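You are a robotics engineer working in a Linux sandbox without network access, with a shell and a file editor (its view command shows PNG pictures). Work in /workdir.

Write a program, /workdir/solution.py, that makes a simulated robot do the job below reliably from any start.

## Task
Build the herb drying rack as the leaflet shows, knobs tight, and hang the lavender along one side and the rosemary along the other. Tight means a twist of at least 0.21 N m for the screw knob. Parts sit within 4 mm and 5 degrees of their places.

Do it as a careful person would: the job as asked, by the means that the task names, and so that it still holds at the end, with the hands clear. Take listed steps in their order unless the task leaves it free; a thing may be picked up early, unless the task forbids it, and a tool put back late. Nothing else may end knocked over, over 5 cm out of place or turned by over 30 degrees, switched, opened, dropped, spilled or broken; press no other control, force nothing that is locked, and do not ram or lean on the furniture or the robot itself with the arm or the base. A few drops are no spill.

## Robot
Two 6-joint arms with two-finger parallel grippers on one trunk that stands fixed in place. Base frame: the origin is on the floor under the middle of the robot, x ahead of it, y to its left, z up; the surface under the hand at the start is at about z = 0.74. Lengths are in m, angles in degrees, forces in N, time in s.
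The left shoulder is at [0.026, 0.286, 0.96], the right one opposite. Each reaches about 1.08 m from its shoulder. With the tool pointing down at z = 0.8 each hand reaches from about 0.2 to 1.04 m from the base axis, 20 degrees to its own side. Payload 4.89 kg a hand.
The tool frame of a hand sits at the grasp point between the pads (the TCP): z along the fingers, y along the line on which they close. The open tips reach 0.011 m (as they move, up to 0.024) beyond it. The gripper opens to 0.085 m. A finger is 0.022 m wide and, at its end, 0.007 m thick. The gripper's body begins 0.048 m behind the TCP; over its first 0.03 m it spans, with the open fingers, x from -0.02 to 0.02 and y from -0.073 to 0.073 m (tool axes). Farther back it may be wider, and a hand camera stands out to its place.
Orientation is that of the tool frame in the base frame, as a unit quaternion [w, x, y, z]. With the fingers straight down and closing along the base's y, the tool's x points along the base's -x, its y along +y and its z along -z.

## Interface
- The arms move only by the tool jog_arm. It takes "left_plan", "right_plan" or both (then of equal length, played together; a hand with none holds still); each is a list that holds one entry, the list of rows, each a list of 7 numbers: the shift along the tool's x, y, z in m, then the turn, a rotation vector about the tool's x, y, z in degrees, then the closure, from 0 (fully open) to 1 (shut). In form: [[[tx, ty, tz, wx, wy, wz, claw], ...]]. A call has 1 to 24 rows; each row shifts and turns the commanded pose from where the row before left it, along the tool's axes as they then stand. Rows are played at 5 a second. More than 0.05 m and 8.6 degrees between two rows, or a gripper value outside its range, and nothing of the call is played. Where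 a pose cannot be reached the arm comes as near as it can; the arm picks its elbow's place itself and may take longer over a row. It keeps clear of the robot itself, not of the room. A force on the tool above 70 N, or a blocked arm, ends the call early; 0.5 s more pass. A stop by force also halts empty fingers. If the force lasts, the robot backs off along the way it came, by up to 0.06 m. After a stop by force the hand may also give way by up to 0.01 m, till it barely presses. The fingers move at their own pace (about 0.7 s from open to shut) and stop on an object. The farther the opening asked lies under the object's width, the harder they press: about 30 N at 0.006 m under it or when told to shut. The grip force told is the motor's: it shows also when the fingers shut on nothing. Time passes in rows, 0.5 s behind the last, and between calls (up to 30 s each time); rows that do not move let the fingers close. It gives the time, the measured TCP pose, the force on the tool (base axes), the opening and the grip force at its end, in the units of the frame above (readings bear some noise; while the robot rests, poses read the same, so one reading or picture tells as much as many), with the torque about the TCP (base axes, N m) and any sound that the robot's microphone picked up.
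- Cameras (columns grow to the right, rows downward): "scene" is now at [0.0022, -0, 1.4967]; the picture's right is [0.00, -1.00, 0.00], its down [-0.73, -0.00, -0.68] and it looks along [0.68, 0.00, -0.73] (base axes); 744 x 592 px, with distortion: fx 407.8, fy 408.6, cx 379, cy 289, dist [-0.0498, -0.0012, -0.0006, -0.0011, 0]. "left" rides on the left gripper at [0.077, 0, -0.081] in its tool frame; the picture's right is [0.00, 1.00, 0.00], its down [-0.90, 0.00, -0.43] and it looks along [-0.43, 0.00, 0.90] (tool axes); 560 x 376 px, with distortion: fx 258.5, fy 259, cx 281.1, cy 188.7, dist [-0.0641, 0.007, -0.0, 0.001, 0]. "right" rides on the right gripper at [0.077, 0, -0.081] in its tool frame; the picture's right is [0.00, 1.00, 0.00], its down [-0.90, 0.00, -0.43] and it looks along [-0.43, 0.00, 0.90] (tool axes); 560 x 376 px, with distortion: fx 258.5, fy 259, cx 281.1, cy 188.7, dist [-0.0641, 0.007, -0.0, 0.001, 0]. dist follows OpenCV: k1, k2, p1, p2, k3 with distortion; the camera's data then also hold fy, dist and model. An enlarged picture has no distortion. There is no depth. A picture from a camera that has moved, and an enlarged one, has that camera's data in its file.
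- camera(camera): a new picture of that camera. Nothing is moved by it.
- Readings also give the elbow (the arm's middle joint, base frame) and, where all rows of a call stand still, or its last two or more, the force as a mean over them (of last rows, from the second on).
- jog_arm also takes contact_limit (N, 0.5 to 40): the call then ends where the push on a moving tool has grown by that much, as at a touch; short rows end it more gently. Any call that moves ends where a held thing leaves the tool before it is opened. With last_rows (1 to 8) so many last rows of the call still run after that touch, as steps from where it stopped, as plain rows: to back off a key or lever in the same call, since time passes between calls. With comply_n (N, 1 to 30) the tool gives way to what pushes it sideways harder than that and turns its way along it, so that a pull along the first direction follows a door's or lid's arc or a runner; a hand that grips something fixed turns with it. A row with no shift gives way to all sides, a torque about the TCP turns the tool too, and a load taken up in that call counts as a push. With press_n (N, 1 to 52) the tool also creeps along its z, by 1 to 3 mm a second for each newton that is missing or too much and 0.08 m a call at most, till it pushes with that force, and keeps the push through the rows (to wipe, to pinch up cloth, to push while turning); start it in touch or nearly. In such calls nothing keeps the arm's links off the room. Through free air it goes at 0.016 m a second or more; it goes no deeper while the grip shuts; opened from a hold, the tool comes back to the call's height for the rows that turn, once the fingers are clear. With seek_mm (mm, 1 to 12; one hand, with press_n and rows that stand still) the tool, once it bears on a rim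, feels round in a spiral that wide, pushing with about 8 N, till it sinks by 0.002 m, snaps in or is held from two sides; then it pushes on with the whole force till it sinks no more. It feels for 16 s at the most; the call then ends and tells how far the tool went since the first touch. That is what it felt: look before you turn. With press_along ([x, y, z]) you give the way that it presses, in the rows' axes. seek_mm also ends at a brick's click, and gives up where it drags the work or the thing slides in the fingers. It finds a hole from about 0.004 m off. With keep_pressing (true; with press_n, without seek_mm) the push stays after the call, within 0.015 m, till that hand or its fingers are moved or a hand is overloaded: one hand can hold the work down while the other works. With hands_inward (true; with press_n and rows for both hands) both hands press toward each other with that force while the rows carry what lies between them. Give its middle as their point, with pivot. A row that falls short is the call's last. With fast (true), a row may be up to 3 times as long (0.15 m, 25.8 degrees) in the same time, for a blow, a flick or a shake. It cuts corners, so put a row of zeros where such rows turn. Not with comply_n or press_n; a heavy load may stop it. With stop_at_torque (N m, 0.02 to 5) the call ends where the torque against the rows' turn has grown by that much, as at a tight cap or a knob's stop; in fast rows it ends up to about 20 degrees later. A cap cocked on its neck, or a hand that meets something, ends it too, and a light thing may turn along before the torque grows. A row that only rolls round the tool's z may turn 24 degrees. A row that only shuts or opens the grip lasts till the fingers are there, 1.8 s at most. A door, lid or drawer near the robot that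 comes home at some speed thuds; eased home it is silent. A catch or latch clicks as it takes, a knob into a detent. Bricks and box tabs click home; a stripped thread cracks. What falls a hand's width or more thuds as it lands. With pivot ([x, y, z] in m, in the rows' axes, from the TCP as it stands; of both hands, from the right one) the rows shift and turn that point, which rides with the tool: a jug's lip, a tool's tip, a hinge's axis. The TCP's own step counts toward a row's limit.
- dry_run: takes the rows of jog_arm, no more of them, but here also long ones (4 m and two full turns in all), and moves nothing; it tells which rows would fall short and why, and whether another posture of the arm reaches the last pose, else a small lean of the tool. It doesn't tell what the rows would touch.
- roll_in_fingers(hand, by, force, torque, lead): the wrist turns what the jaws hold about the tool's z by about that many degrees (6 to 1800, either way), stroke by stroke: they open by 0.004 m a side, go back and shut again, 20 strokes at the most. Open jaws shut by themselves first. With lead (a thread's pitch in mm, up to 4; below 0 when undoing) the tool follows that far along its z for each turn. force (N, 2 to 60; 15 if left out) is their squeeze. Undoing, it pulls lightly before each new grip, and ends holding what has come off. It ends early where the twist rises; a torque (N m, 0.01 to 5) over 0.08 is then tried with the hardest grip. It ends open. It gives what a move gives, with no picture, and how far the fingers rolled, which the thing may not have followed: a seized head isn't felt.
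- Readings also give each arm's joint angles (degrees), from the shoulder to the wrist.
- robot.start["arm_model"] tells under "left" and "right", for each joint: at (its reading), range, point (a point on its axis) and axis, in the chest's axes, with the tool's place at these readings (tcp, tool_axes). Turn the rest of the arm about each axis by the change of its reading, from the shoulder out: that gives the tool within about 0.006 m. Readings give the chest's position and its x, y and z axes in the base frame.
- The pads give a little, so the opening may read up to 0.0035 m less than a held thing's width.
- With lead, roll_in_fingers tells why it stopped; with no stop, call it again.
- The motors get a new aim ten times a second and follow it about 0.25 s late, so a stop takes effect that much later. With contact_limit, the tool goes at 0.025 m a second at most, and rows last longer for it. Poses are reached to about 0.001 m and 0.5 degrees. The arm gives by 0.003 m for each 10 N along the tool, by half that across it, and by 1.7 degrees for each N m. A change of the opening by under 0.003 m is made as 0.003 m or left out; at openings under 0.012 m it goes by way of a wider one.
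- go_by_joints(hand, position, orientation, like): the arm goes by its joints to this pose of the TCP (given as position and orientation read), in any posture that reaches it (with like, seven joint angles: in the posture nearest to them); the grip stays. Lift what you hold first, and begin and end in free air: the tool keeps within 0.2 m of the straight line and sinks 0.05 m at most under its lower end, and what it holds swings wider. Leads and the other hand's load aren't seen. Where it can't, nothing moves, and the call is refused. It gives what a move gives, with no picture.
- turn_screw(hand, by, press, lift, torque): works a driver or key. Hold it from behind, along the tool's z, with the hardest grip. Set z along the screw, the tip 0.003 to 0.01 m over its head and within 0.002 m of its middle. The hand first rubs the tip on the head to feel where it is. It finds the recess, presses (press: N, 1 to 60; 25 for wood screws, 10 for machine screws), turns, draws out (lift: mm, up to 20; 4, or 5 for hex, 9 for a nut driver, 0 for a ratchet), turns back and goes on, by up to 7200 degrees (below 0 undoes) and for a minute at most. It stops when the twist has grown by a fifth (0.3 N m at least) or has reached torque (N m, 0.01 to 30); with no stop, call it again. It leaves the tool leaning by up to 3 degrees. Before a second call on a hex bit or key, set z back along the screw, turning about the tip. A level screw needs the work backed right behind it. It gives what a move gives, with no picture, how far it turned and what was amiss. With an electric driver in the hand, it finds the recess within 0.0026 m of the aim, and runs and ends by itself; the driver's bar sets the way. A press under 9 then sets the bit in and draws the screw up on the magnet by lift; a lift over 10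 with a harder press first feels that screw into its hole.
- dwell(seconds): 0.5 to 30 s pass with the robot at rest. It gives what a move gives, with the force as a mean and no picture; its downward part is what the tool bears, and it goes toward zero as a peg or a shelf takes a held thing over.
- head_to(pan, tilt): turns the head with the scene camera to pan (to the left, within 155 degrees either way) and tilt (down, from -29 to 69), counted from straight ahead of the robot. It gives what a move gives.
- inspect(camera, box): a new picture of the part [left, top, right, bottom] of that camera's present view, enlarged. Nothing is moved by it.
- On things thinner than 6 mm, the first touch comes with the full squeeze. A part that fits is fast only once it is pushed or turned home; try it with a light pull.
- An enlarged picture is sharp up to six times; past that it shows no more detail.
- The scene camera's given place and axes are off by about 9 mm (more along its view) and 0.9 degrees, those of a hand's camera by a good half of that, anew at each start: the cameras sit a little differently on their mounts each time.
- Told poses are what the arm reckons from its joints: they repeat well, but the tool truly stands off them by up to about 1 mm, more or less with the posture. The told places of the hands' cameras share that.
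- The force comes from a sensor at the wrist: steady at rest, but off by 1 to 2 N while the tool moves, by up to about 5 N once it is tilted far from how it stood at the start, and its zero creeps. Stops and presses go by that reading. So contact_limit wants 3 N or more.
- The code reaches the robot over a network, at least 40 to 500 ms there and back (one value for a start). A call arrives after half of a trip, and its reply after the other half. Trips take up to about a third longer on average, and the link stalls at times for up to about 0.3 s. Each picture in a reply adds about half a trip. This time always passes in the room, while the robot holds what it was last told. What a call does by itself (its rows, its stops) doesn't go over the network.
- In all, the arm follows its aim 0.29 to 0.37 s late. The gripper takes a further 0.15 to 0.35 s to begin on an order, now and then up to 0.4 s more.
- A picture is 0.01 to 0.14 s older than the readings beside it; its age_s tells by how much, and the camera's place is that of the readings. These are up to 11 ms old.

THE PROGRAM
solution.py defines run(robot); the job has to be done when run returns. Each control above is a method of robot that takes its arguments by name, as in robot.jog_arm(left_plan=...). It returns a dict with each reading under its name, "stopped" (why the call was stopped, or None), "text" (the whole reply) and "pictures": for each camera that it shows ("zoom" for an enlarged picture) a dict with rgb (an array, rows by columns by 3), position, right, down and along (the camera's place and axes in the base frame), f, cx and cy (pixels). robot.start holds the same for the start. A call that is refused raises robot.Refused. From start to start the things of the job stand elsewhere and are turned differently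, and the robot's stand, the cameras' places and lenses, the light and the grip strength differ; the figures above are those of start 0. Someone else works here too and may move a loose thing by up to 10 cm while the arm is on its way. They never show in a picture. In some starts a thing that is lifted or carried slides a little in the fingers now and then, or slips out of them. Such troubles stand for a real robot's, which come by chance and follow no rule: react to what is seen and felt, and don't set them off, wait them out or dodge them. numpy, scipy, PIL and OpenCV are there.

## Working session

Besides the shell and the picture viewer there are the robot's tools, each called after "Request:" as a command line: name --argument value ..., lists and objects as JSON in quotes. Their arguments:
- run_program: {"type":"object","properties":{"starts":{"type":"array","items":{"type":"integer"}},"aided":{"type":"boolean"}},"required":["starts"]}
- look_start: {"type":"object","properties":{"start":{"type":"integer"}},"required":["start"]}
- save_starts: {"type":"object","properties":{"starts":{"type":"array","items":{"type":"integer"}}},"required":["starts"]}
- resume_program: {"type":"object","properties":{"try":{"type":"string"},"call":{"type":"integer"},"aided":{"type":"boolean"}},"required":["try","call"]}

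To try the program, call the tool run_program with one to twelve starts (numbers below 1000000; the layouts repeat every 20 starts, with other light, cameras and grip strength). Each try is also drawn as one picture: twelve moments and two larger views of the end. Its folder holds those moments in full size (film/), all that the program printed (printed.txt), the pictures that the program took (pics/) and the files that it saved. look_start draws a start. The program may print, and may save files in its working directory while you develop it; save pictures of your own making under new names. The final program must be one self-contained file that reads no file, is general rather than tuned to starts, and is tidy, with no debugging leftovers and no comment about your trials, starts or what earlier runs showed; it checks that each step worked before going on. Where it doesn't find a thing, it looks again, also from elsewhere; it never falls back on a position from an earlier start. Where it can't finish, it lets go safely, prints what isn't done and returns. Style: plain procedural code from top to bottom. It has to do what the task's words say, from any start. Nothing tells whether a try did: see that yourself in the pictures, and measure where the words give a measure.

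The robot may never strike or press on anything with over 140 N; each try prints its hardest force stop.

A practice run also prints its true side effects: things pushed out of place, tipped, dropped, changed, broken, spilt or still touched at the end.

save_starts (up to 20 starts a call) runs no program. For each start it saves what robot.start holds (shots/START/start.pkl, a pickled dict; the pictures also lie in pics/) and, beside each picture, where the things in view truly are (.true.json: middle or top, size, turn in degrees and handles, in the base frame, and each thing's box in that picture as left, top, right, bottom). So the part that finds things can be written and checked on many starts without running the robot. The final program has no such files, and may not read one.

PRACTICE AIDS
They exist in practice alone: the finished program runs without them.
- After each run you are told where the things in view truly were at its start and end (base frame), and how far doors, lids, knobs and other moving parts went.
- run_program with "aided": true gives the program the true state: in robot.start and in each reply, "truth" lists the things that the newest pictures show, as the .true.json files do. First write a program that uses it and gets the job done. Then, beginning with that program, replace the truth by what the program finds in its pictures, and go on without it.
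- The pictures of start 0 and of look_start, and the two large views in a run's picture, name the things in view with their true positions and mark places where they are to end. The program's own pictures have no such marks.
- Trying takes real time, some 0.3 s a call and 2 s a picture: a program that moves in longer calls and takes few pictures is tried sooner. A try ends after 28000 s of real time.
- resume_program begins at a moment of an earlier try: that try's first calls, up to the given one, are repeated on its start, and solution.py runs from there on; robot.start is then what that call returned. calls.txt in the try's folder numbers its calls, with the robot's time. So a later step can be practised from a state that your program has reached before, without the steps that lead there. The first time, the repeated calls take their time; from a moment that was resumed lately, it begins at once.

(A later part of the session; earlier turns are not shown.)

```bash
cd /workdir; sed -n 1,450p src/e_steps.py
```

```text
def outline_of(kind):
    return {"base": base_outline, "dish": dish_outline, "post": post_outline, "rail": rail_outline,
            "knob": knob_outline, "lying post": lying_post_outline, "lying knob": fallen_knob_outline,
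            UPTURNED: fallen_knob_outline, STANDING: collar_outline}.get(kind, bunch_outline)


def resting(kind, x, y, yaw, floor):
    """The pose of a part that rests on a support at the height floor."""
    if kind in HERBS:
        return np.array([x, y, floor + COLLAR_RADIUS]), turn([0, 0, yaw]) @ turn([0, -93, 0])
    middle, half = EXTENTS[kind]
    if kind in LYING.values():
        return chain(flat(x, y, floor + half[0], yaw), ((-LENGTHS[kind] / 2, 0, 0), turn([0, -90, 0])))
    return flat(x, y, floor + half[2] - middle[2], fold(yaw, 180, -30))


def worth(kind, score, x, y, yaw):
    """A find's score; more for a part of the rack on the tray.

    None for what lies far in front of the tray or behind it, and for a knob whose colour may be that of the base.
    """
    pose, half = S["tray"]
    place = within(pose, [x, y, 0])
    if "knob" in kind and (np.abs(within(S["base"], [x, y, 0])) < np.array(BASE_SIZE) / 2 + 0.005)[:2].all():
        return 0
    on_tray = kind in WIDTHS and kind not in HERBS and (np.abs(place) < half)[:2].all()
    return score * (1 + on_tray) * (-half[0] - 0.06 < x - pose[0][0] < half[0] + 0.025)


def spot(pic, kind, low, high, floor, least=0.0):
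    """The rough poses of the parts of a kind that the picture shows, the likeliest first."""
    found = [entry for entry in search(pic, kind, low, high, floor) if worth(kind, *entry)]
    found.sort(key=lambda entry: -worth(kind, *entry))
    log("spot", kind, [np.round(f, 3).tolist() for f in found[:6]])  #DBG
    return [resting(kind, *entry[1:], floor) for entry in found if entry[0] > least]


def survey():
    """A picture of the whole table from the scene camera."""
    park(*HANDS)
    return look("scene", corners((0.7, 0.05, S["table"]), (0.27, 0.6, 0)))


def find_tray(pic):
    """The pose and the half sizes of the blue tray of parts; its x points away from the robot."""
    grid = plan_grid(TABLE_LOW, TABLE_HIGH)
    blue = cv2.morphologyEx(np.uint8(plan_view(pic, "blue", grid, S["table"]) > 0.6), cv2.MORPH_OPEN, np.ones((2, 2)))
    shapes = cv2.findContours(cv2.dilate(blue, np.ones((7, 7))), cv2.RETR_EXTERNAL, cv2.CHAIN_APPROX_SIMPLE)[0]
    if not shapes or max(map(cv2.contourArea, shapes)) * CELL ** 2 < 0.03:
        raise Trouble("the tray of parts is not in sight")
    box = cv2.boxPoints(cv2.minAreaRect(max(shapes, key=cv2.contourArea)))[:, ::-1] * CELL + grid[0, 0]
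    pose = flat(*box.mean(0), 0, fold(np.degrees(np.arctan2(*(box[1] - box[0])[::-1])), 90))
    return pose, np.abs(within(pose, np.c_[box, np.zeros(4)])).max(0) - 3 * CELL


def support_under(kind):
    return S["table"] + TRAY_FLOOR * (kind != "base")


def note_parts(pic, kinds):
    for kind in kinds:
        S["seen"][kind] = spot(pic, kind, TABLE_LOW, TABLE_HIGH, support_under(kind))[:6]


def viewpoint(target, yaw, height, back):
    """A tool pose at a height over the target, and back from it so that the camera comes more nearly over it."""
    axes = down(yaw)
    return target - back * axes[:, 0] + height * UP, axes


def look_from_above(view, height, points=None):
    """A picture by the left hand from this view.  From afar the hand comes at the height over the table."""
    near = gap(tool("left")[0], view[0]) < 0.07
    travel("left", view, min(height, view[0][2] - S["table"]) if near else max(height, 0.27))
    return look("left", points)


def grasp_yaw(kind, part):
    if kind in LYING.values():
        return fold(yaw_of(part[1]) + 180, 360)
    return fold(yaw_of(part[1]), 90) if kind == "post" else fold(yaw_of(part[1]), 180, -30)


def measure(pic, kind, rough):
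    """The exact pose of a resting part from its rough one, or None where its edges are not there.

    The part may also lie on another one, and so be nearer to the camera.
    """
    sight = (rough[0] - pic["pose"][0]) / (rough[0] - pic["pose"][0])[2]
    starts = [(rough[0] + level * sight, rough[1]) for level in (0, 0.012, 0.026)]
    tilt = 1.5 if kind in ("dish", "rail") else 0.3
    spreads = [0.005, 0.005, 0.002, tilt, tilt, 0.01 if kind == "knob" else 3]
    if kind in HERBS:
        spreads = [0.002, 0.003, 0.004, 3, 1, 0.01]
    elif kind == "post":
        starts = around(rough, [0], [0], [0], [0], [0], (0, 15, -15, 30, -30, 45))
    elif kind == "base":
        starts = around(rough, (0, -0.008, 0.008), [0])
    elif kind == STANDING:
        starts = around(rough, *[(0, -0.009, 0.009, -0.018, 0.018)] * 2)
        spreads = [0.003, 0.003, 0.002, 0.01, 0.01, 0.01]
    elif kind in LYING.values():
        middle, knob = at(rough, -LENGTHS[kind] / 2 * UP), kind == "lying knob"
        starts = [resting(kind, *middle[:2], yaw_of(rough[1]) + spin, middle[2] - EXTENTS[kind][1][0])
                  for spin in range(0, 360, 20 if knob else 180)]
        starts += [(middle - 0.014 * UP, down(yaw_of(rough[1])))] * knob
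        spreads = [0.003, 0.004, 0.003, 8 if knob else 2, 2, 0.01]
    part, support = fit_part([pic], outline_of(kind), starts, spreads)
    return part if support > (0.64 if kind in ("base", "post") else 0.72) else None


def look_closely(hand, kind, guess):
    """Goes over a guessed pose and follows the part there till it is in plain view.  Gives its pose, or None."""
    height, back = {"base": (0.23, 0.0), "dish": (0.08, 0.04), "post": (0.07, 0.03), "rail": (0.13, 0.02),
                    "knob": (0.06, 0.05), "lying knob": (0.06, 0.04), "lying post": (0.2, -0.1),
                    STANDING: (0.07, 0.05)}.get(kind, (0.1, 0.0))
    for _ in range(3):
        yaw = grasp_yaw(kind, guess)
        view = leaned(hand, viewpoint(guess[0], np.clip(yaw, -WRIST_YAW, WRIST_YAW), height, back))
        while clearance(view, opening(hand)) < 0.012:
            view = leaned(hand, raised(view, 0.02))
        for other in HANDS:
            if other != hand and gap(tool(other)[0], view[0]) < 0.2:
                park(other)
        travel(hand, view, 0.27 if gap(tool(hand)[0], guess[0]) > 0.08 or clearance(tool(hand), OPEN) < 0.06 else 0)
        pic = S["view"] = look(hand)
        roughs = [guess]
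        if kind == "post" or guess[0][2] < S["table"] + 0.1:
            roughs = spot(pic, kind, guess[0] - 0.13, guess[0] + 0.13, support_under(kind), LEAST_SCORES[kind])[:5]
        roughs.sort(key=lambda rough: gap(rough[0], guess[0]))
        part = next(filter(None, (measure(pic, kind, rough) for rough in roughs)), None)
        if part is None:
            return None
        if gap(part[0], guess[0]) < 0.02 and (kind == "knob" or abs(fold(grasp_yaw(kind, part) - yaw, 360)) < 20):
            break
        guess = part
    return part


def locate(hand, kind):
    """Finds a loose part: where one was seen, else by a new look over the table, else by flying over it."""
    for stage in range(6):
        if stage == 1:
            note_parts(survey(), [kind])
        elif stage > 1:
            flyer, across = (("left", 0.3), ("left", 0.55), ("right", -0.2), ("right", -0.5))[stage - 2]
            park(*(other for other in HANDS if other != flyer))
            place = np.array([S["tray"][0][0][0] + 0.04, across, S["table"] + 0.33])
            travel(flyer, (place, down(-90 if flyer == "left" else 90)), 0.3)
            note_parts(look(flyer), [kind])
            if flyer != hand:
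                park(flyer)
        for _ in range(min(3, len(S["seen"][kind]))):
            guess = S["seen"][kind].pop(0)
            part = gap(guess[0], SHOULDERS[hand]) < 0.96 and look_closely(hand, kind, guess)
            if part:
                S["seen"][kind] = [part] + [other for other in S["seen"][kind] if gap(other[0], part[0]) > 0.025]
                return part
    raise Missing(f"no loose {kind} can be found within reach")


# ------------------------------------------------------------------------------------------------------- getting ready

def begin(robot):
    lens = robot.start["pictures"]
    S.clear()
    S.update(robot=robot, reply=robot.start, lens=lens, scene=pose_of(lens["scene"]), table=TABLE, base=None,
             gentle=np.mean(GENTLE_OPENINGS), aim={}, claw={}, held={}, placed={}, spare=None,
             seen={kind: [] for kind in [*EXTENTS, STANDING]},
             bias={hand: (np.zeros(3), np.eye(3)) for hand in HANDS},
             error={camera: np.zeros(6) for camera in lens},
             grey={camera: grey_point(lens[camera]) for camera in lens})
    for hand in HANDS:
        S["aim"][hand] = tool(hand)
        set_opening(hand, 0.04)


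def calibrate_on_pads(hand):
    """Finds how the hand's camera sits on its mount from its view of the finger pads.  Gives that picture."""
    for _ in range(3):
        outline = at(tool(hand), pad_outline(opening(hand)))
        pic = look(hand, outline.reshape(-1, 1, 3) + corners((0, 0, 0), 0.006))
        outline, fits = at(pic["tool"], pad_outline(pic["opening"])), []
        for start in np.c_[np.mgrid[-1:2, -1:2, -1:2].reshape(3, -1).T * [0.005, 0.005, 0.007], np.zeros((27, 3))]:
            change, support, merit = fit_edges([pic], lambda v: [(outline, nudged(pic["told"], start + v))],
                                               [0.002, 0.002, 0.003, 0.4, 0.4, 0.4], past_fingers=False)
            fits.append((merit, support, start + change))
        _, support, error = max(fits, key=lambda fit: fit[0])
        log("pads", hand, round(support, 2), (error * [1e3, 1e3, 1e3, 1, 1, 1]).round(2))  #DBG
        if support > 0.8:
            S["error"][hand] = error
            return pic
        move(hand, (S["aim"][hand][0], turn([0, 0, -40]) @ S["aim"][hand][1]))
    raise Trouble(f"the {hand} camera does not show the finger pads clearly")


def calibrate_on_base(pads, base):
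    """Refines the left camera's error and the base's pose from two opposite views.  Sets the table's height."""
    views = []
    for yaw in (55, -95):
        travel("left", viewpoint(base[0], yaw, 0.23, 0.0), 0.26)
        views.append(look("left", at(base, corners((0, 0, 0), (0.18, 0.085, 0)))))
    S["error"]["left"], S["base"] = agree_on(pads, views, flat(*base[0], yaw_of(base[1])))
    S["table"] = S["base"][0][2] - BASE_SIZE[2]


def agree_on(pads, views, base):
    """The camera's error and the base's pose with which the picture of the pads and the views of the base agree."""
    pics, spreads = [pads] + views, np.array(MOUNT_SPREADS + [0.004, 0.004, 0.004, 1])
    outlines = [pad_outline(pads["opening"])] + [base_outline(within(base, view["pose"][0])) for view in views]
    alone = [pads["tool"]] + [fit_part([view], base_outline, around(base, (0, -0.004, 0.004), [0]),
                                       [0.003, 0.003, 0.002, 0.3, 0.3, 1])[0] for view in views]
    targets = [project(pic, at(pose, outline), nudged(pic["told"], S["error"]["left"]))
               for pic, pose, outline in zip(pics, alone, outlines)]

    def moved(v):
        return nudged(base, np.r_[v[6:9], 0, 0, v[9]])

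    def model(v):
        return [(at(pads["tool"] if pic is pads else moved(v), outline), nudged(pic["told"], v[:6]))
                for pic, outline in zip(pics, outlines)]

    def misses(shares):
        return np.concatenate([0.5 * (project(pic, *shape) - target).ravel()
                               for pic, shape, target in zip(pics, model(shares * spreads), targets)] + [shares])

    first = least_squares(misses, np.zeros(10)).x * spreads
    change, support, _ = fit_edges(pics, lambda v: model(first + v), spreads / 4, past_fingers=False)
    log("cal", ((first + change)[:6] * [1e3, 1e3, 1e3, 1, 1, 1]).round(2), round(support, 2), (1e3 * moved(first + change)[0]).round(1))  #DBG
    if support < 0.7:
        raise Trouble("the views of the base do not agree")
    return (first + change)[:6], moved(first + change)


def get_ready():
    """Looks the table over, calibrates the cameras and notes where the parts are."""
    pic = survey()
    S["tray"] = find_tray(pic)
    note_parts(pic, ["base"])
    calibrate_on_pads("right")
    pads = calibrate_on_pads("left")
    calibrate_on_base(pads, locate("left", "base"))
    starts = around(S["base"], (0, -0.018, 0.018), (0, -0.018, 0.018))
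    seen, support = fit_part([pic], base_outline, starts, [0.007, 0.007, 0.003, 0.3, 0.3, 0.7])
    if support > 0.7:
        S["error"]["scene"][:3] += (S["base"][0] - seen[0]) @ pic["pose"][1]
        pic["pose"] = nudged(pic["told"], S["error"]["scene"])
        S["tray"] = find_tray(pic)
    note_parts(pic, DEPTHS)


def farthest_reach(base):
    """How far from the left shoulder the work on a rack with this base goes."""
    places = at(base, [(s * x, t * y, 0) for s in (-1, 1) for t in (-1, 1) for x, y in ((SOCKET_AT, 0), (0.08, 0.05))])
    return max(gap(place, SHOULDERS["left"]) for place in places)


def room_around(base):
    """The least distances from the base to the tray of parts, to the herbs' tray and to the trays' front."""
    tray, half = S["tray"]
    rim = at(base, frame((0, 0, 0), BASE_SIZE[0] / 2, BASE_SIZE[1] / 2, 30, 12, 0)[:, 0])
    herbs = [at(bunch, -z * UP) for kind in HERBS for bunch in S["seen"][kind][:4] for z in (0, 0.07, BUNCH_LENGTH)]
    on_tray = within(tray, rim)[:, :2]
    return np.array([(np.abs(on_tray) - half[:2]).max(1).min(),
                     min([np.linalg.norm(rim[:, :2] - herb[:2], axis=1).min() - 0.045 for herb in herbs], default=1.0),
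                     on_tray[:, 0].min() + half[0]])


def bring_base_near():
    """Where the rack would stand beyond the left arm's reach, pulls the base nearer by the rib between its recesses."""
    def moved(change):
        return base[0] + [change[0], change[1], 0], turn([0, 0, change[2]]) @ base[1]

    def cost(change):
        return np.hypot(*change[:2]) + abs(change[2]) / 300 + 5 * max(0, farthest_reach(moved(change)) - RACK_REACH + 0.02)

    base = S["base"]
    if farthest_reach(base) < RACK_REACH:
        return
    least = np.minimum(room_around(base) - 0.001, [0.025, 0.015, 0.0])
    changes = np.mgrid[-0.2:0.001:0.01, -0.04:0.2:0.01, -20:21:10].reshape(3, -1).T
    change = next(change for change in sorted(changes, key=cost)
                  if all((room_around(moved(share * change)) > least).all() for share in (0.5, 1)))
    log("shift", change, farthest_reach(base), farthest_reach(moved(change)), room_around(base), room_around(moved(change)))  #DBG
    if farthest_reach(base) < farthest_reach(moved(change)) + 0.005:
        return
    rib = base[0] + (tip_reach(0.02) - RECESS_DEPTH) * UP, down(fold(yaw_of(base[1]) + 90, 180))
    travel("left", raised(rib, 0.012), 0.26, width=0.02)
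    feel("left", raised(rib, -0.004), step=0.003)
    if abs(tool("left")[0][2] - rib[0][2]) < 0.0035:
        move("left", raised(tool("left"), 0.0012))
        if 0.004 < grip("left", 0) < 0.012:
            hold = chain(inverse(S["aim"]["left"]), base)
            feel("left", chain(moved(change), inverse(hold)), limit=18)
            base = chain(tool("left"), hold)
        grip("left", 0.025)
    S["seen"]["base"] = [flat(*base[0], yaw_of(base[1]))]
    find_base()


def find_base():
    """Finds the base anew.  What is mounted on it has gone along with it."""
    S["seen"]["base"].append(S["base"])
    old, found = S["base"], locate("left", "base")
    S["base"] = flat(*found[0][:2], old[0][2], fold(yaw_of(found[1]), 180, yaw_of(old[1])))
    S["placed"] = {key: chain(S["base"], chain(inverse(old), part)) for key, part in S["placed"].items()}


# ------------------------------------------------------------------------------------------------ taking and holding

def holding(hand):
    """Whether the hand still has what it took."""
    return hand in S["held"] and opening(hand) > S["held"][hand]["least"] and squeeze(hand) > 2


def shut_on(hand, kind, free_push):
    """Shuts the fingers.  Shuts them anew where they squeeze a bunch amiss, or where their tips bear on something."""
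    wide = S["claw"][hand]
    for last in (False, False, True):
        asked = S["gentle"]
        grip(hand, asked * (kind in HERBS))
        bearing = push(hand) > free_push + 3 and not S["held"]
        if kind in HERBS and not S["held"] and not bearing and squeeze(hand) > 2:
            S["gentle"] = np.clip(asked + (squeeze(hand) - GENTLE_FORCE) / JAW_STIFFNESS, *GENTLE_OPENINGS)
        if last or not (bearing or S["gentle"] > asked + 0.0005):
            return opening(hand)
        grip(hand, OPEN * (1 - wide))
        if bearing:
            move(hand, drawn_back(tool(hand), 0.001))


def close_on(hand, kind, part, grasp, margin, outline):
    """Takes a part by a grasp that is given in the part's frame; herbs only gently.

    The part is measured once more on the way in.  With the view before, that gives its place in all directions.
    """
    width, lead = WIDTHS[kind], 0.045 if kind == "post" else 0.028
    before = drawn_back(chain(part, grasp), lead)
    travel(hand, before, S["aim"][hand][0][2] - S["table"], width=width + 2 * margin)
    size = 0.012 + np.minimum(EXTENTS[kind][1], [1, 1, 0.03])
    pics = [S["view"], look(hand, at(part, corners((0, 0, -0.01), size)))]
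    spreads = {bunch_outline: [0.0013, 0.003, 0.003, 1.5, 1.5, 0.01],
               collar_outline: [0.003, 0.003, 0.001, 0.01, 0.01, 0.01],
               knob_outline: [0.003, 0.003, 0.003, 0.01, 0.01, 0.01],
               fallen_knob_outline: [0.002, 0.003, 0.002, 3, 1, 0.01]}.get(outline, [0.003, 0.003, 0.003, 0.3, 0.3, 2])
    part, support = fit_part(pics, outline, [part], spreads)
    if support < 0.35:
        raise Trouble(f"the {kind} is no longer where it was seen")
    grasp, free_push = chain(part, grasp), push(hand)
    if feel(hand, drawn_back(grasp, lead - 0.005), grasp):
        if np.linalg.norm(tool(hand)[0] - grasp[0]) > 0.004:
            move(hand, before)
            raise Trouble(f"the fingers met something on their way to the {kind}")
    least = width - (0.0033 if kind in HERBS else 0.0045)
    if not (least < shut_on(hand, kind, free_push) < width + 0.003 and squeeze(hand) > 2):
        grip(hand, width + 2 * margin)
        move(hand, before)
        raise Trouble(f"the fingers did not shut on the {kind}")
    place, axes = chain(inverse(tool(hand)), part)
    inside = place * [1, 0, 1], axes
    S["held"][hand] = {"kind": kind, "pose": inside, "taken": inside, "least": least, "from": part}
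    S["seen"][kind] = [other for other in S["seen"][kind] if np.linalg.norm(other[0] - part[0]) > 0.025]


def let_go(hand, margin=0.005):
    grip(hand, WIDTHS[S["held"].pop(hand)["kind"]] + 2 * margin)


def along_rim(part):
    """The yaw at which the fingers shut along the tray's rim, where the part lies near that."""
    tray, half = S["tray"]
    to_end, to_side = np.abs(half - np.abs(within(tray, part[0])))[:2]
    return yaw_of(tray[1]) - 90 * (to_side < min(to_end, 0.035))


def crowded(knob):
    """Whether the last view shows another part where the fingers would come down beside a knob that is so turned."""
    spots = at(knob, [(x, s * y, -0.005) for x in (-0.011, 0, 0.011) for y in (0.02, 0.025) for s in (-1, 1)])
    pic = S["view"]
    return sum(sample(colour_map(pic, name), project(pic, spots)[None]).sum() for name in ("brown", "wood")) > 0.7


def take_from_above(kind, part, attempt=0):
    """The left hand takes a part that stands upright.  Later attempts vary the grasp."""
    yaw, spins, leans = grasp_yaw(kind, part), (0, 180), (0,)
    if kind == "post":
        spins = (0, -90, 90, 180)
    elif kind == "knob":
        yaw = along_rim(part) + (0, 90, 45, -45)[attempt % 4]
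        spins = sorted((0, 45, -45, 90, -90, 135, -135, 180), key=lambda spin: crowded(flat(*part[0], yaw + spin)))
    elif kind in HERBS:
        yaw, spins, leans = yaw_of(part[1]), (0,), (0, 8, -8, 16, -16) if ("rail", 0) in S["placed"] else (0,)
    along = 0.02 * (0, 1, -1)[attempt % 3] * (kind in ("dish", "rail"))
    tips = np.array([along, 0, -DEPTHS[kind]])
    choices = [(flat(*part[0], yaw + spin), drawn_back((tips, turn([0, lean, 0]) @ down(0)), tip_reach(WIDTHS[kind])))
               for lean in leans for spin in spins]
    rooms = [min(clearance(chain(*choice), WIDTHS[kind] + 0.01), 0.002) for choice in choices]
    if max(rooms) < -0.004:
        raise Trouble(f"there is no room for the hand around the {kind}")
    outline = collar_outline if kind in HERBS else outline_of(kind)
    close_on("left", kind, *choices[np.argmax(rooms)], 0.009 if kind == "post" else 0.0045, outline)


def shift_dish(dish, way):
    """Pushes a dish a little sideways from inside, to make room for the fingers beside it."""
    inside = chain(flat(*dish[0], grasp_yaw("dish", dish)), ((tip_reach(0.02) - 0.009) * UP, down(0)))
    travel("left", raised(inside, 0.02), 0.06, width=0.02)
    if not feel("left", inside):
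        feel("left", (at(inside, (0, 0.025 * way, 0)), inside[1]), limit=5.0)
    move("left", raised(tool("left"), 0.03))


def take_bunch(kind):
    """The right hand lifts a bunch by the lower end of its collar and holds it out; the left takes the upper end."""
    lower_end = np.array([tip_reach(WIDTHS[kind]) - 0.0072, 0, -0.023]), ACROSS
    bunch = locate("right", kind)
    if clearance(chain(bunch, lower_end), 0.032) < 0:
        raise Missing(f"there is no room for the right hand around the {kind}")
    close_on("right", kind, bunch, lower_end, 0.006, bunch_outline)
    tray, half = S["tray"]
    place = np.array([tray[0][0] - half[0] + 0.12, -0.2, S["table"] + 0.28])
    move("right", leaned("right", raised(S["aim"]["right"], 0.07)))
    travel("right", (place, turn([45, 0, 0]) @ down(90)), 0.2)
    if not holding("right"):
        raise Trouble(f"the {kind} slipped out of the fingers")
    bunch = held_part("right")[0], turn([-45, 0, 0])
    travel("left", chain(bunch, viewpoint(0 * UP, 0, 0.045, 0.065)), 0.33, width=0.04)
    S["view"] = look("left", at(bunch, corners((0, 0, 0), 0.028)))
    starts = around(bunch, [0], (0, -0.006, 0.006), [-0.0015])
    bunch, support = fit_part([S["view"]], collar_outline, starts, [0.002, 0.003, 0.0005, 0.01, 0.01, 0.01])
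    if support < 0.55:
        raise Trouble(f"the {kind} is not as it should be in the right hand")
    close_on("left", kind, bunch, ((tip_reach(WIDTHS[kind]) - DEPTHS[kind]) * UP, down(0)), 0.006, collar_outline)
    inside = S["held"]["left"]["pose"][0], down(0)
    S["held"]["left"].update(pose=inside, taken=inside)
    let_go("right", 0.006)
    move("right", drawn_back(S["aim"]["right"], 0.12))


def standing_room(kind):
    """Where a part is stood up, turned so that a level hand can come to it along the part's x.

    A knob is too low for that hand, so it is stood on the rail, between two slots.
    """
    if kind != "knob":
        place = S["spare"] + UP * (POST_LENGTH if kind == "post" else BUNCH_LENGTH)
        return flat(*place, np.degrees(np.arctan2(*(SHOULDERS["left"] - place)[1::-1])) - 40)
    rail = S["placed"]["rail", 0]
    x, y, _ = within(rail, SHOULDERS["left"])
```

```bash
cd /workdir; sed -n 451,900p src/e_steps.py
```

```text
    side, slant = np.sign(y), np.clip(np.degrees(np.arctan2(x, abs(y))), -25, 25)
    place = at(rail, (side * np.mean(SLOTS_AT[1:3]), side * 0.012, KNOB_HEIGHT))
    return flat(*place, yaw_of(rail[1]) + side * (90 - slant))


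def stand_up(kind):
    """Takes a part that lies on its side, swings the hand up till the part is upright, and sets it down.

    A knob that stands on its head is first laid on its side, and a part that lies the wrong way round for the wrist is
    first turned.  Tells whether the part now stands.
    """
    name, goal, becomes = LYING[kind], standing_room(kind), STANDING if kind in HERBS else kind
    part = locate("left", name)
    tips, leans, spin = np.array((-0.002, 0, -0.03) if kind == "post" else (-0.005, 0, -0.007)), (12, 0, 24, 36), 0
    yaw = grasp_yaw(name, part)
    if part[1][2, 2] < -0.7:
        becomes, name, tips, leans = name, UPTURNED, (BOSS_HEIGHT - KNOB_HEIGHT + 0.001) * UP, (-90,)
        goal = resting(becomes, *goal[0][:2], yaw_of(goal[1]), goal[0][2] - KNOB_HEIGHT)
    elif abs(yaw) > WRIST_YAW:
        swing = turn([0, 0, np.sign(yaw) * (WRIST_YAW - 8) - yaw])
        becomes, goal, spin = name, (part[0], swing @ part[1]), 180
    grasps = [drawn_back((tips, turn([0, -lean, 0]) @ ACROSS @ turn([0, 0, spin])), tip_reach(WIDTHS[name]))
              for lean in leans]
    grasp = next((grasp for grasp in grasps if clearance(chain(part, grasp), WIDTHS[name] + 0.01) > 0
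                  and reachable("left", chain(part, grasp))), None)
    if grasp is None:
        raise Missing(f"there is no room for the hand around the {name}")
    close_on("left", name, part, grasp, 0.004, outline_of(name))
    carry(raised(goal, 0.02), 0.41)
    feel("left", holder_of(raised(goal, -0.008)), limit=3.0)
    let_go("left")
    stands = becomes != LYING[kind]
    S["seen"][becomes].insert(0, flat(*goal[0], 0) if stands else goal)
    back = drawn_back(tool("left"), 0.05)
    move("left", back, at_height(back, S["table"] + 0.36))
    return stands


def holder_of(goal, hand="left"):
    """The pose of the tool that puts its part at the goal."""
    return chain(goal, inverse(S["held"][hand]["pose"]))


def held_part(hand="left"):
    return chain(tool(hand), S["held"][hand]["pose"])


def carry(goal, height):
    check_grip()
    travel("left", holder_of(goal), height)
    check_grip()


def check_grip():
    if not holding("left"):
        raise Trouble("the part slipped out of the fingers")


def check_hold(pic):
    """Measures how the part now sits in the left hand, where it may have slid or swung, and what it hides."""
    held = S["held"]["left"]
    kind, was = held["kind"], chain(pic["tool"], held["taken"])
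    outline = held_post_outline if kind == "post" else outline_of(kind)
    swings, shift, swing = ((0, 6, -6), 0.001, 1.5) if kind in LONG else ([0], 0.0005, 0.01)
    starts = around(was, [0], [0], np.arange(0, -DEPTHS[kind], -0.004), [0], swings)
    part, support = fit_part([pic], outline, starts, [shift, 0.0004, 0.0015, 0.3, swing, 0.3])
    box = corners(*EXTENTS[kind])
    if support > 0.55:
        slight = kind == "dish" and np.abs(at(part, box) - at(was, box)).max() < 0.0022
        held["pose"] = held["taken"] if slight else chain(inverse(pic["tool"]), part)
    part = chain(pic["tool"], held["pose"])
    pic["held"] = covered(pic, [at(part, outline(within(part, pic["pose"][0]))[:, 0])])


def check_base(pic):
    """The base's pose, measured past the held part."""
    base, support = fit_part([pic], base_outline, [S["base"]], lying(0.003, 0.5))
    if support < 0.6:
        raise Trouble("the base is not where it was")
    return base


def set_down(goal, above):
    """Lowers the held part to above its goal, lines it up, and goes on till it touches.  Gives how high it then is."""
    pose, foot = holder_of(goal), -POST_LENGTH * UP * (S["held"]["left"]["kind"] == "post")
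    if not feel("left", raised(pose, above)):
        for _ in range(4):
            move("left", raised(pose, above))
            miss = (at(goal, foot) - at(held_part(), foot)) * [1, 1, 0]
            log("miss", (1e3 * miss).round(1))  #DBG
            if np.linalg.norm(miss) < 0.0006:
                break
            pose = pose[0] + 0.6 * miss, pose[1]
        feel("left", raised(S["aim"]["left"], -above + 1.5 * NOT_BORNE), limit=3.0)
    check_grip()
    log("set_down", (1e3 * (at(held_part(), foot) - at(goal, foot))).round(1))  #DBG
    return tool("left")[0][2] - pose[0][2]


def insert(seat, shown, rim, entered, look_from):
    """Lowers the held part into its seat.  Where it lands on the rim instead, lifts it, looks again and tries anew.

    seat(picture) gives the goal; shown are the points to look at; rim, entered and look_from are heights over the goal.
    """
    kind = S["held"]["left"]["kind"]
    for x, y in ((0, 0), (0, 0), (1, 0), (-1, 0), (0, 1), (0, -1)):
        whole = at(chain(tool("left"), S["held"]["left"]["taken"]), 1.1 * corners(*EXTENTS[kind]))
        pic = look("left", None if shown is None else np.r_[shown, whole])
        check_hold(pic)
        goal = seat(pic)
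        height = set_down((at(goal, (0.0012 * x, 0.0012 * y, 0)), goal[1]), rim + 0.005)
        if NOT_BORNE < height < entered:
            return goal
        move("left", raised(S["aim"]["left"], look_from - height))
    raise Trouble(f"the {kind} does not go into its seat")


def put_back(hand):
    """Puts what the hand holds where it was taken from, or else where the first dish was."""
    held, place = S["held"][hand], S["held"][hand]["from"]
    name, upright = held["kind"], abs(held["pose"][1][2, 2]) > 0.8
    if upright and name in ("post", *HERBS):
        place, name = flat(*standing_room(name)[0], 0), STANDING if name in HERBS else name
    source = holder_of(place, hand)
    travel(hand, raised(source, 0.03), 0.41 if hand == "left" else 0.28)
    feel(hand, raised(source, -0.003))
    let_go(hand)
    move(hand, leaned(hand, raised(S["aim"][hand], 0.06)))
    S["seen"][name].insert(0, place)


# ---------------------------------------------------------------------------------------------------------- the steps
# For each kind of part, one function puts it in its place, and one looks at that place from above.  The latter gives
# the pose at which the part is seen, the support of that fit, and the pose that it should have.

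def recess(base, side):
    return flat(*at(base, (side * RECESS_AT, 0, DISH_SIZE[2] - RECESS_DEPTH)), fold(yaw_of(base[1]), 180, -30))


def set_dish(side):
    carry(raised(recess(S["base"], side), 0.035), 0.26)
    insert(lambda pic: recess(check_base(pic), side), None, RECESS_DEPTH, 0.0027, 0.035)
    let_go("left")


def inspect_dish(side):
    goal = recess(S["base"], side)
    S["view"] = look_from_above(viewpoint(goal[0], yaw_of(goal[1]), 0.1, 0.02), 0.26)
    return *fit_part([S["view"]], dish_outline, [goal], [0.003, 0.003, 0.002, 2, 2, 2]), goal


def socket(base, side):
    return flat(*at(base, (side * SOCKET_AT, 0, POST_LENGTH - SOCKET_DEPTH)), fold(yaw_of(base[1]), 90))


def set_post(side):
    start, goal = S["aim"]["left"], socket(S["base"], side)
    others = [pose for (kind, _), pose in S["placed"].items() if kind == "post"] or S["seen"]["post"][:1]
    in_the_way = any(gap(place, other[0]) < 0.05 for place in np.linspace(start[0], goal[0], 30) for other in others)
    move("left", leaned("left", raised(start, 0.04)))
    carry(raised(goal, SOCKET_DEPTH + 0.018), 0.41 if in_the_way else 0.27)
    insert(lambda pic: socket(check_base(pic), side), at(goal, corners((0, 0, -0.06), (0.02, 0.02, 0.125))),
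           SOCKET_DEPTH - 0.0007, 0.012, SOCKET_DEPTH + 0.018)
    let_go("left", 0.009)


def inspect_post(side):
    goal = socket(S["base"], side)
    S["view"] = look_from_above(viewpoint(goal[0], yaw_of(goal[1]), 0.07, 0.02), 0.26,
                                at(goal, corners((0, 0, -0.03), (0.02, 0.02, 0.06))))
    return *fit_part([S["view"]], post_outline, [goal], [0.003, 0.003, 0.001, 0.5, 0.5, 2]), goal


def on_studs():
    tips = [at(S["placed"]["post", side], STUD_LENGTH * UP) for side in (-1, 1)]
    yaw = fold(np.degrees(np.arctan2(*(tips[1] - tips[0])[1::-1])), 180, -30)
    return flat(*np.mean(tips, 0) + (RAIL_SIZE[2] - STUD_LENGTH) * UP, yaw)


def set_rail(_):
    carry(raised(on_studs(), 0.045), 0.29)
    insert(lambda pic: on_studs(), None, STUD_LENGTH, 0.007, 0.045)
    let_go("left")


def inspect_rail(_):
    goal = S["placed"].get(("rail", 0)) or on_studs()
    S["view"] = look_from_above(viewpoint(goal[0], fold(yaw_of(goal[1]) + 90, 180), 0.1, 0.0), 0.29)
    starts = around(goal, [0], (0, -0.006, 0.006))
    return *fit_part([S["view"]], rail_outline, starts, [0.003, 0.003, 0.002, 1, 1, 2]), goal


def on_rail(side):
    return flat(*at(S["placed"]["rail", 0], (side * SOCKET_AT, 0, KNOB_HEIGHT)), 0)


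def set_knob(side):
    def on_stud(pic):
        rail, support = fit_part([pic], rail_end_outline(side), [S["placed"]["rail", 0]], lying(0.003, 1))
        if support < 0.4:
            raise Trouble("the rail is not where it was")
        post = flat(*at(rail, (side * SOCKET_AT, 0, -RAIL_SIZE[2])), 0)
        stud, support = fit_part([pic], stud_outline, [post], [0.0007, 0.0007, 0.0001, 0.01, 0.01, 0.01])
        return raised(stud if support > 0.6 else post, RAIL_SIZE[2] + KNOB_HEIGHT)

    goal = on_rail(side)
    if np.linalg.norm(held_part()[0] - goal[0]) > 0.009:
        carry(raised(goal, 0.04), 0.29)
        insert(on_stud, at(goal, corners((0, 0, 0.005), (0.03, 0.035, 0.04))), STUD_LENGTH - RAIL_SIZE[2] + 0.0005,
               0.009, 0.04)
    if not tighten():
        raise Trouble("the knob did not get tight")


def tighten():
    """Rolls the knob in the left hand till it is tight, then rises and unwinds the wrist.  Tells whether it is."""
    S["held"].pop("left")
    wound = S["reply"]["left_joint angles"][-1]
    for _ in range(5):
        S["reply"] = S["robot"].roll_in_fingers(hand="left", by=1800, lead=1.0, torque=KNOB_TORQUE)
        log_move("left", "roll")  #DBG
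        if S["reply"]["stopped"]:
            break
    why = S["reply"]["stopped"] or ""
    tight = "torque asked" in why or any(float(twist) > TIGHT_ENOUGH for twist in re.findall(r"([\d.]+) N m", why))
    S["aim"]["left"] = tool("left")
    set_opening("left", 0.045)
    unwind = (S["reply"]["left_joint angles"][-1] - wound) / 15
    play({"left": [[0, 0, -0.015, 0, 0, 0]] * 2 + [[0, 0, 0, 0, 0, unwind]] * 15 + [[0.0] * 6]})
    return tight


def inspect_knob(side):
    """Also measures the rail anew, which has play till the knobs are tight."""
    rail, support, _ = inspect_rail(0)
    if support > 0.5:
        S["placed"]["rail", 0] = rail
    log("rail on base", (1e3 * within(S["base"], rail[0])).round(1), round(fold(yaw_of(rail[1]) - yaw_of(S["base"][1]), 180), 2))  #DBG
    goal = on_rail(side)
    S["view"] = look_from_above(viewpoint(goal[0], 0, 0.04, 0.0), 0.26, at(goal, corners((0, 0, 0), 0.025)))
    starts = around(goal, [0], [0], (0, 0.005, 0.01))
    return *fit_part([S["view"]], knob_outline, starts, [0.0015, 0.0015, 0.002, 0.01, 0.01, 0.01]), goal


def pocket(rail, which):
    side, slot = which
    place = at(rail, (side * slot, side * POCKET_AT, COLLAR_LENGTH - POCKET_DEPTH))
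    return flat(*place, fold(yaw_of(rail[1]) + 90, 180))


def hang(which):
    """Brings the bunch's neck into the slot from the side and lowers the collar into the pocket."""
    def look_at_slot():
        pic = look("left", at(held_part(), corners((0, 0, -0.01), (0.04, 0.05, 0.015))))
        check_hold(pic)
        seen, support = fit_part([pic], rail_outline, [rail], lying(0.0015, 0.2))
        return pocket(seen if support > 0.45 else rail, which)

    def beside(distance):
        return goal[0] + distance * which[0] * rail[1][:, 1] + 0.0095 * UP, goal[1]

    rail = S["placed"]["rail", 0]
    goal, blocked = pocket(rail, which), False
    if np.linalg.norm(held_part()[0] - goal[0]) < 0.015:
        move("left", holder_of(at_height(held_part(), beside(0)[0][2])))
    else:
        carry(beside(0.04), 0.395 if gap(tool("left")[0], goal[0]) > 0.05 else 0)
        goal = look_at_slot()
        move("left", holder_of(beside(0.026)))
        blocked = feel("left", holder_of(beside(0)), limit=3.0)
    check_grip()
    if blocked or set_down(look_at_slot(), 0.007) < NOT_BORNE:
        move("left", holder_of(beside(0.04)))
        raise Trouble("the bunch does not go into its slot")
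    let_go("left", 0.004)


def inspect_bunch(which):
    goal = pocket(S["placed"]["rail", 0], which)
    set_opening("left", 0.04)
    pics = [look_from_above(viewpoint(goal[0], yaw_of(goal[1]), 0.05, back), 0.26,
                            at(goal, corners((0, 0, -0.005), (0.025, 0.025, 0.01)))) for back in (0.0, 0.06)]
    S["view"] = pics[-1]
    starts = around(goal, (0, -0.006, 0.006, -0.012, 0.012))
    return *fit_part(pics, collar_outline, starts, [0.002, 0.002, 0.002, 1, 1, 0.01]), goal


# For each kind: the two functions, and how far off its place and how much tilted the part may be seen.
STEPS = {"dish": (set_dish, inspect_dish, 0.003, 2.0), "post": (set_post, inspect_post, 0.006, 2.5),
         "rail": (set_rail, inspect_rail, 0.005, 2.0), "knob": (set_knob, inspect_knob, 0.004, 3.0),
         **{herb: (hang, inspect_bunch, 0.0028, 8.0) for herb in HERBS}}


# ------------------------------------------------------------------------------------------------------------- the job

def withdraw():
    """After something went wrong: notes where a part was lost, and has the right hand lay back what it holds."""
    for hand in HANDS:
        S["aim"][hand] = tool(hand)
        if hand in S["held"] and not holding(hand):
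            kind, lost = S["held"][hand]["kind"], held_part(hand)
            S["seen"][kind].insert(0, resting(kind, *lost[0][:2], yaw_of(lost[1]) + 180, support_under(kind)))
            if kind in HERBS and hand == "left":
                floor = S["base"][0][2] if (np.abs(within(S["base"], lost[0])) < EXTENTS["base"][1])[:2].all() else S["table"]
                S["seen"][STANDING] = [flat(*lost[0][:2], floor + BUNCH_LENGTH, yaw_of(lost[1]))]
            let_go(hand)
    if "right" in S["held"]:
        if "left" not in S["held"] and np.linalg.norm(tool("left")[0] - tool("right")[0]) < 0.2:
            move("left", drawn_back(S["aim"]["left"], 0.1))
            park("left")
        put_back("right")


def fetch(kind, attempt):
    """Gets a part upright into the left hand."""
    try:
        if kind not in HERBS:
            part = locate("left", kind)
        else:
            part = S["seen"][STANDING] and look_closely("left", STANDING, S["seen"][STANDING].pop())
            if not part:
                return take_bunch(kind)
            S["seen"][STANDING].append(part)
    except Missing:
        if kind not in LYING:
            raise
        if not stand_up(kind):
            stand_up(kind)
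        raise Trouble(f"the {kind} had to be stood up first")
    if kind == "dish" and attempt in (3, 5, 7):
        shift_dish(part, 1 if attempt == 3 else -1)
        part = locate("left", kind)
    take_from_above(kind, part, attempt)
    S["seen"][STANDING].clear()
    if kind == "dish" and (S["spare"] is None or part[0][0] > S["spare"][0]):
        S["spare"] = np.r_[part[0][:2], support_under(kind)]


def install(kind, which):
    """Fetches a part, puts it in its place and looks at it there, with new attempts where something goes wrong."""
    put, inspect, far, tilted = STEPS[kind]
    looks = failures = 0
    for attempt in range(12):
        try:
            log("==", kind, which, attempt, S["reply"]["time"])  #DBG
            withdraw()
            if "left" in S["held"] and (failures > 1 or abs(S["held"]["left"]["pose"][1][2, 2]) < 0.8):
                put_back("left")
                find_base()
            if "left" not in S["held"] and looks:
                part, support, _ = inspect(which)
                looks = looks - 1 if support > 0.5 else 0
                if support > 0.5:
                    take_from_above(kind, part)
                failures = 0
            if "left" not in S["held"]:
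                fetch(kind, attempt)
            looks, failures = 2, failures + 1
            put(which)
            part, support, goal = inspect(which)
            log("confirm", kind, which, (1e3 * within(goal, part[0])).round(1), turn_between(goal[1], part[1]).round(1), round(support, 2))  #DBG
            if support > 0.5 and np.linalg.norm(part[0] - goal[0]) < far and lean_of(part[1]) < tilted:
                S["placed"][kind, which] = part
                return
            S["seen"][kind].insert(0, resting(kind, *goal[0][:2], yaw_of(goal[1]), support_under(kind)))
            raise Trouble(f"the {kind} does not sit in its place")
        except Trouble as why:
            print(f"Trying again: {why}.")
            log("TROUBLE", why)  #DBG
    raise Missing(f"a {kind} could not be put in its place")


def repeat(step):
    for _ in range(3):
        try:
            return step()
        except Trouble as why:
            print(f"Trying again: {why}.")
            log("TROUBLE", why)  #DBG
    raise Missing("the base could not be measured and brought within reach")


def build():
    repeat(get_ready)
    for _ in range(3):
        repeat(bring_base_near)
    save_state("ready")  #DBG
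    ends = sorted((-1, 1), key=lambda side: -gap(at(S["base"], (side * SOCKET_AT, 0, 0)), SHOULDERS["left"]))
    for kind in ("dish", "post"):
        for side in ends:
            install(kind, side)
        save_state(kind)  #DBG
    install("rail", 0)
    save_state("rail")  #DBG
    for side in (-1, 1):
        install("knob", side)
    save_state("knobs")  #DBG
    hang_herbs()


def hang_herbs():
    rail = S["placed"]["rail", 0]
    far = max((-1, 1), key=lambda side: gap(at(rail, (0, side * 0.05, 0)), SHOULDERS["left"]))
    for kind, side in zip(HERBS, (far, -far)):
        for slot in SLOTS_AT:
            install(kind, (side, slot))


def finish():
    """Puts down what the hands still hold and takes them away."""
    for _ in range(3):
        try:
            withdraw()
            if "left" in S["held"]:
                put_back("left")
            return park(*HANDS)
        except (Trouble, S["robot"].Refused) as why:
            print(f"Trying again: {why}.")


def run(robot):
    begin(robot)
    try:
        build()
        print("The rack is built and the herbs are hung.")
    except (Trouble, Missing, robot.Refused) as why:
        log("FAILED", why)  #DBG
        print(f"Not finished: {why}.")
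    finish()
```

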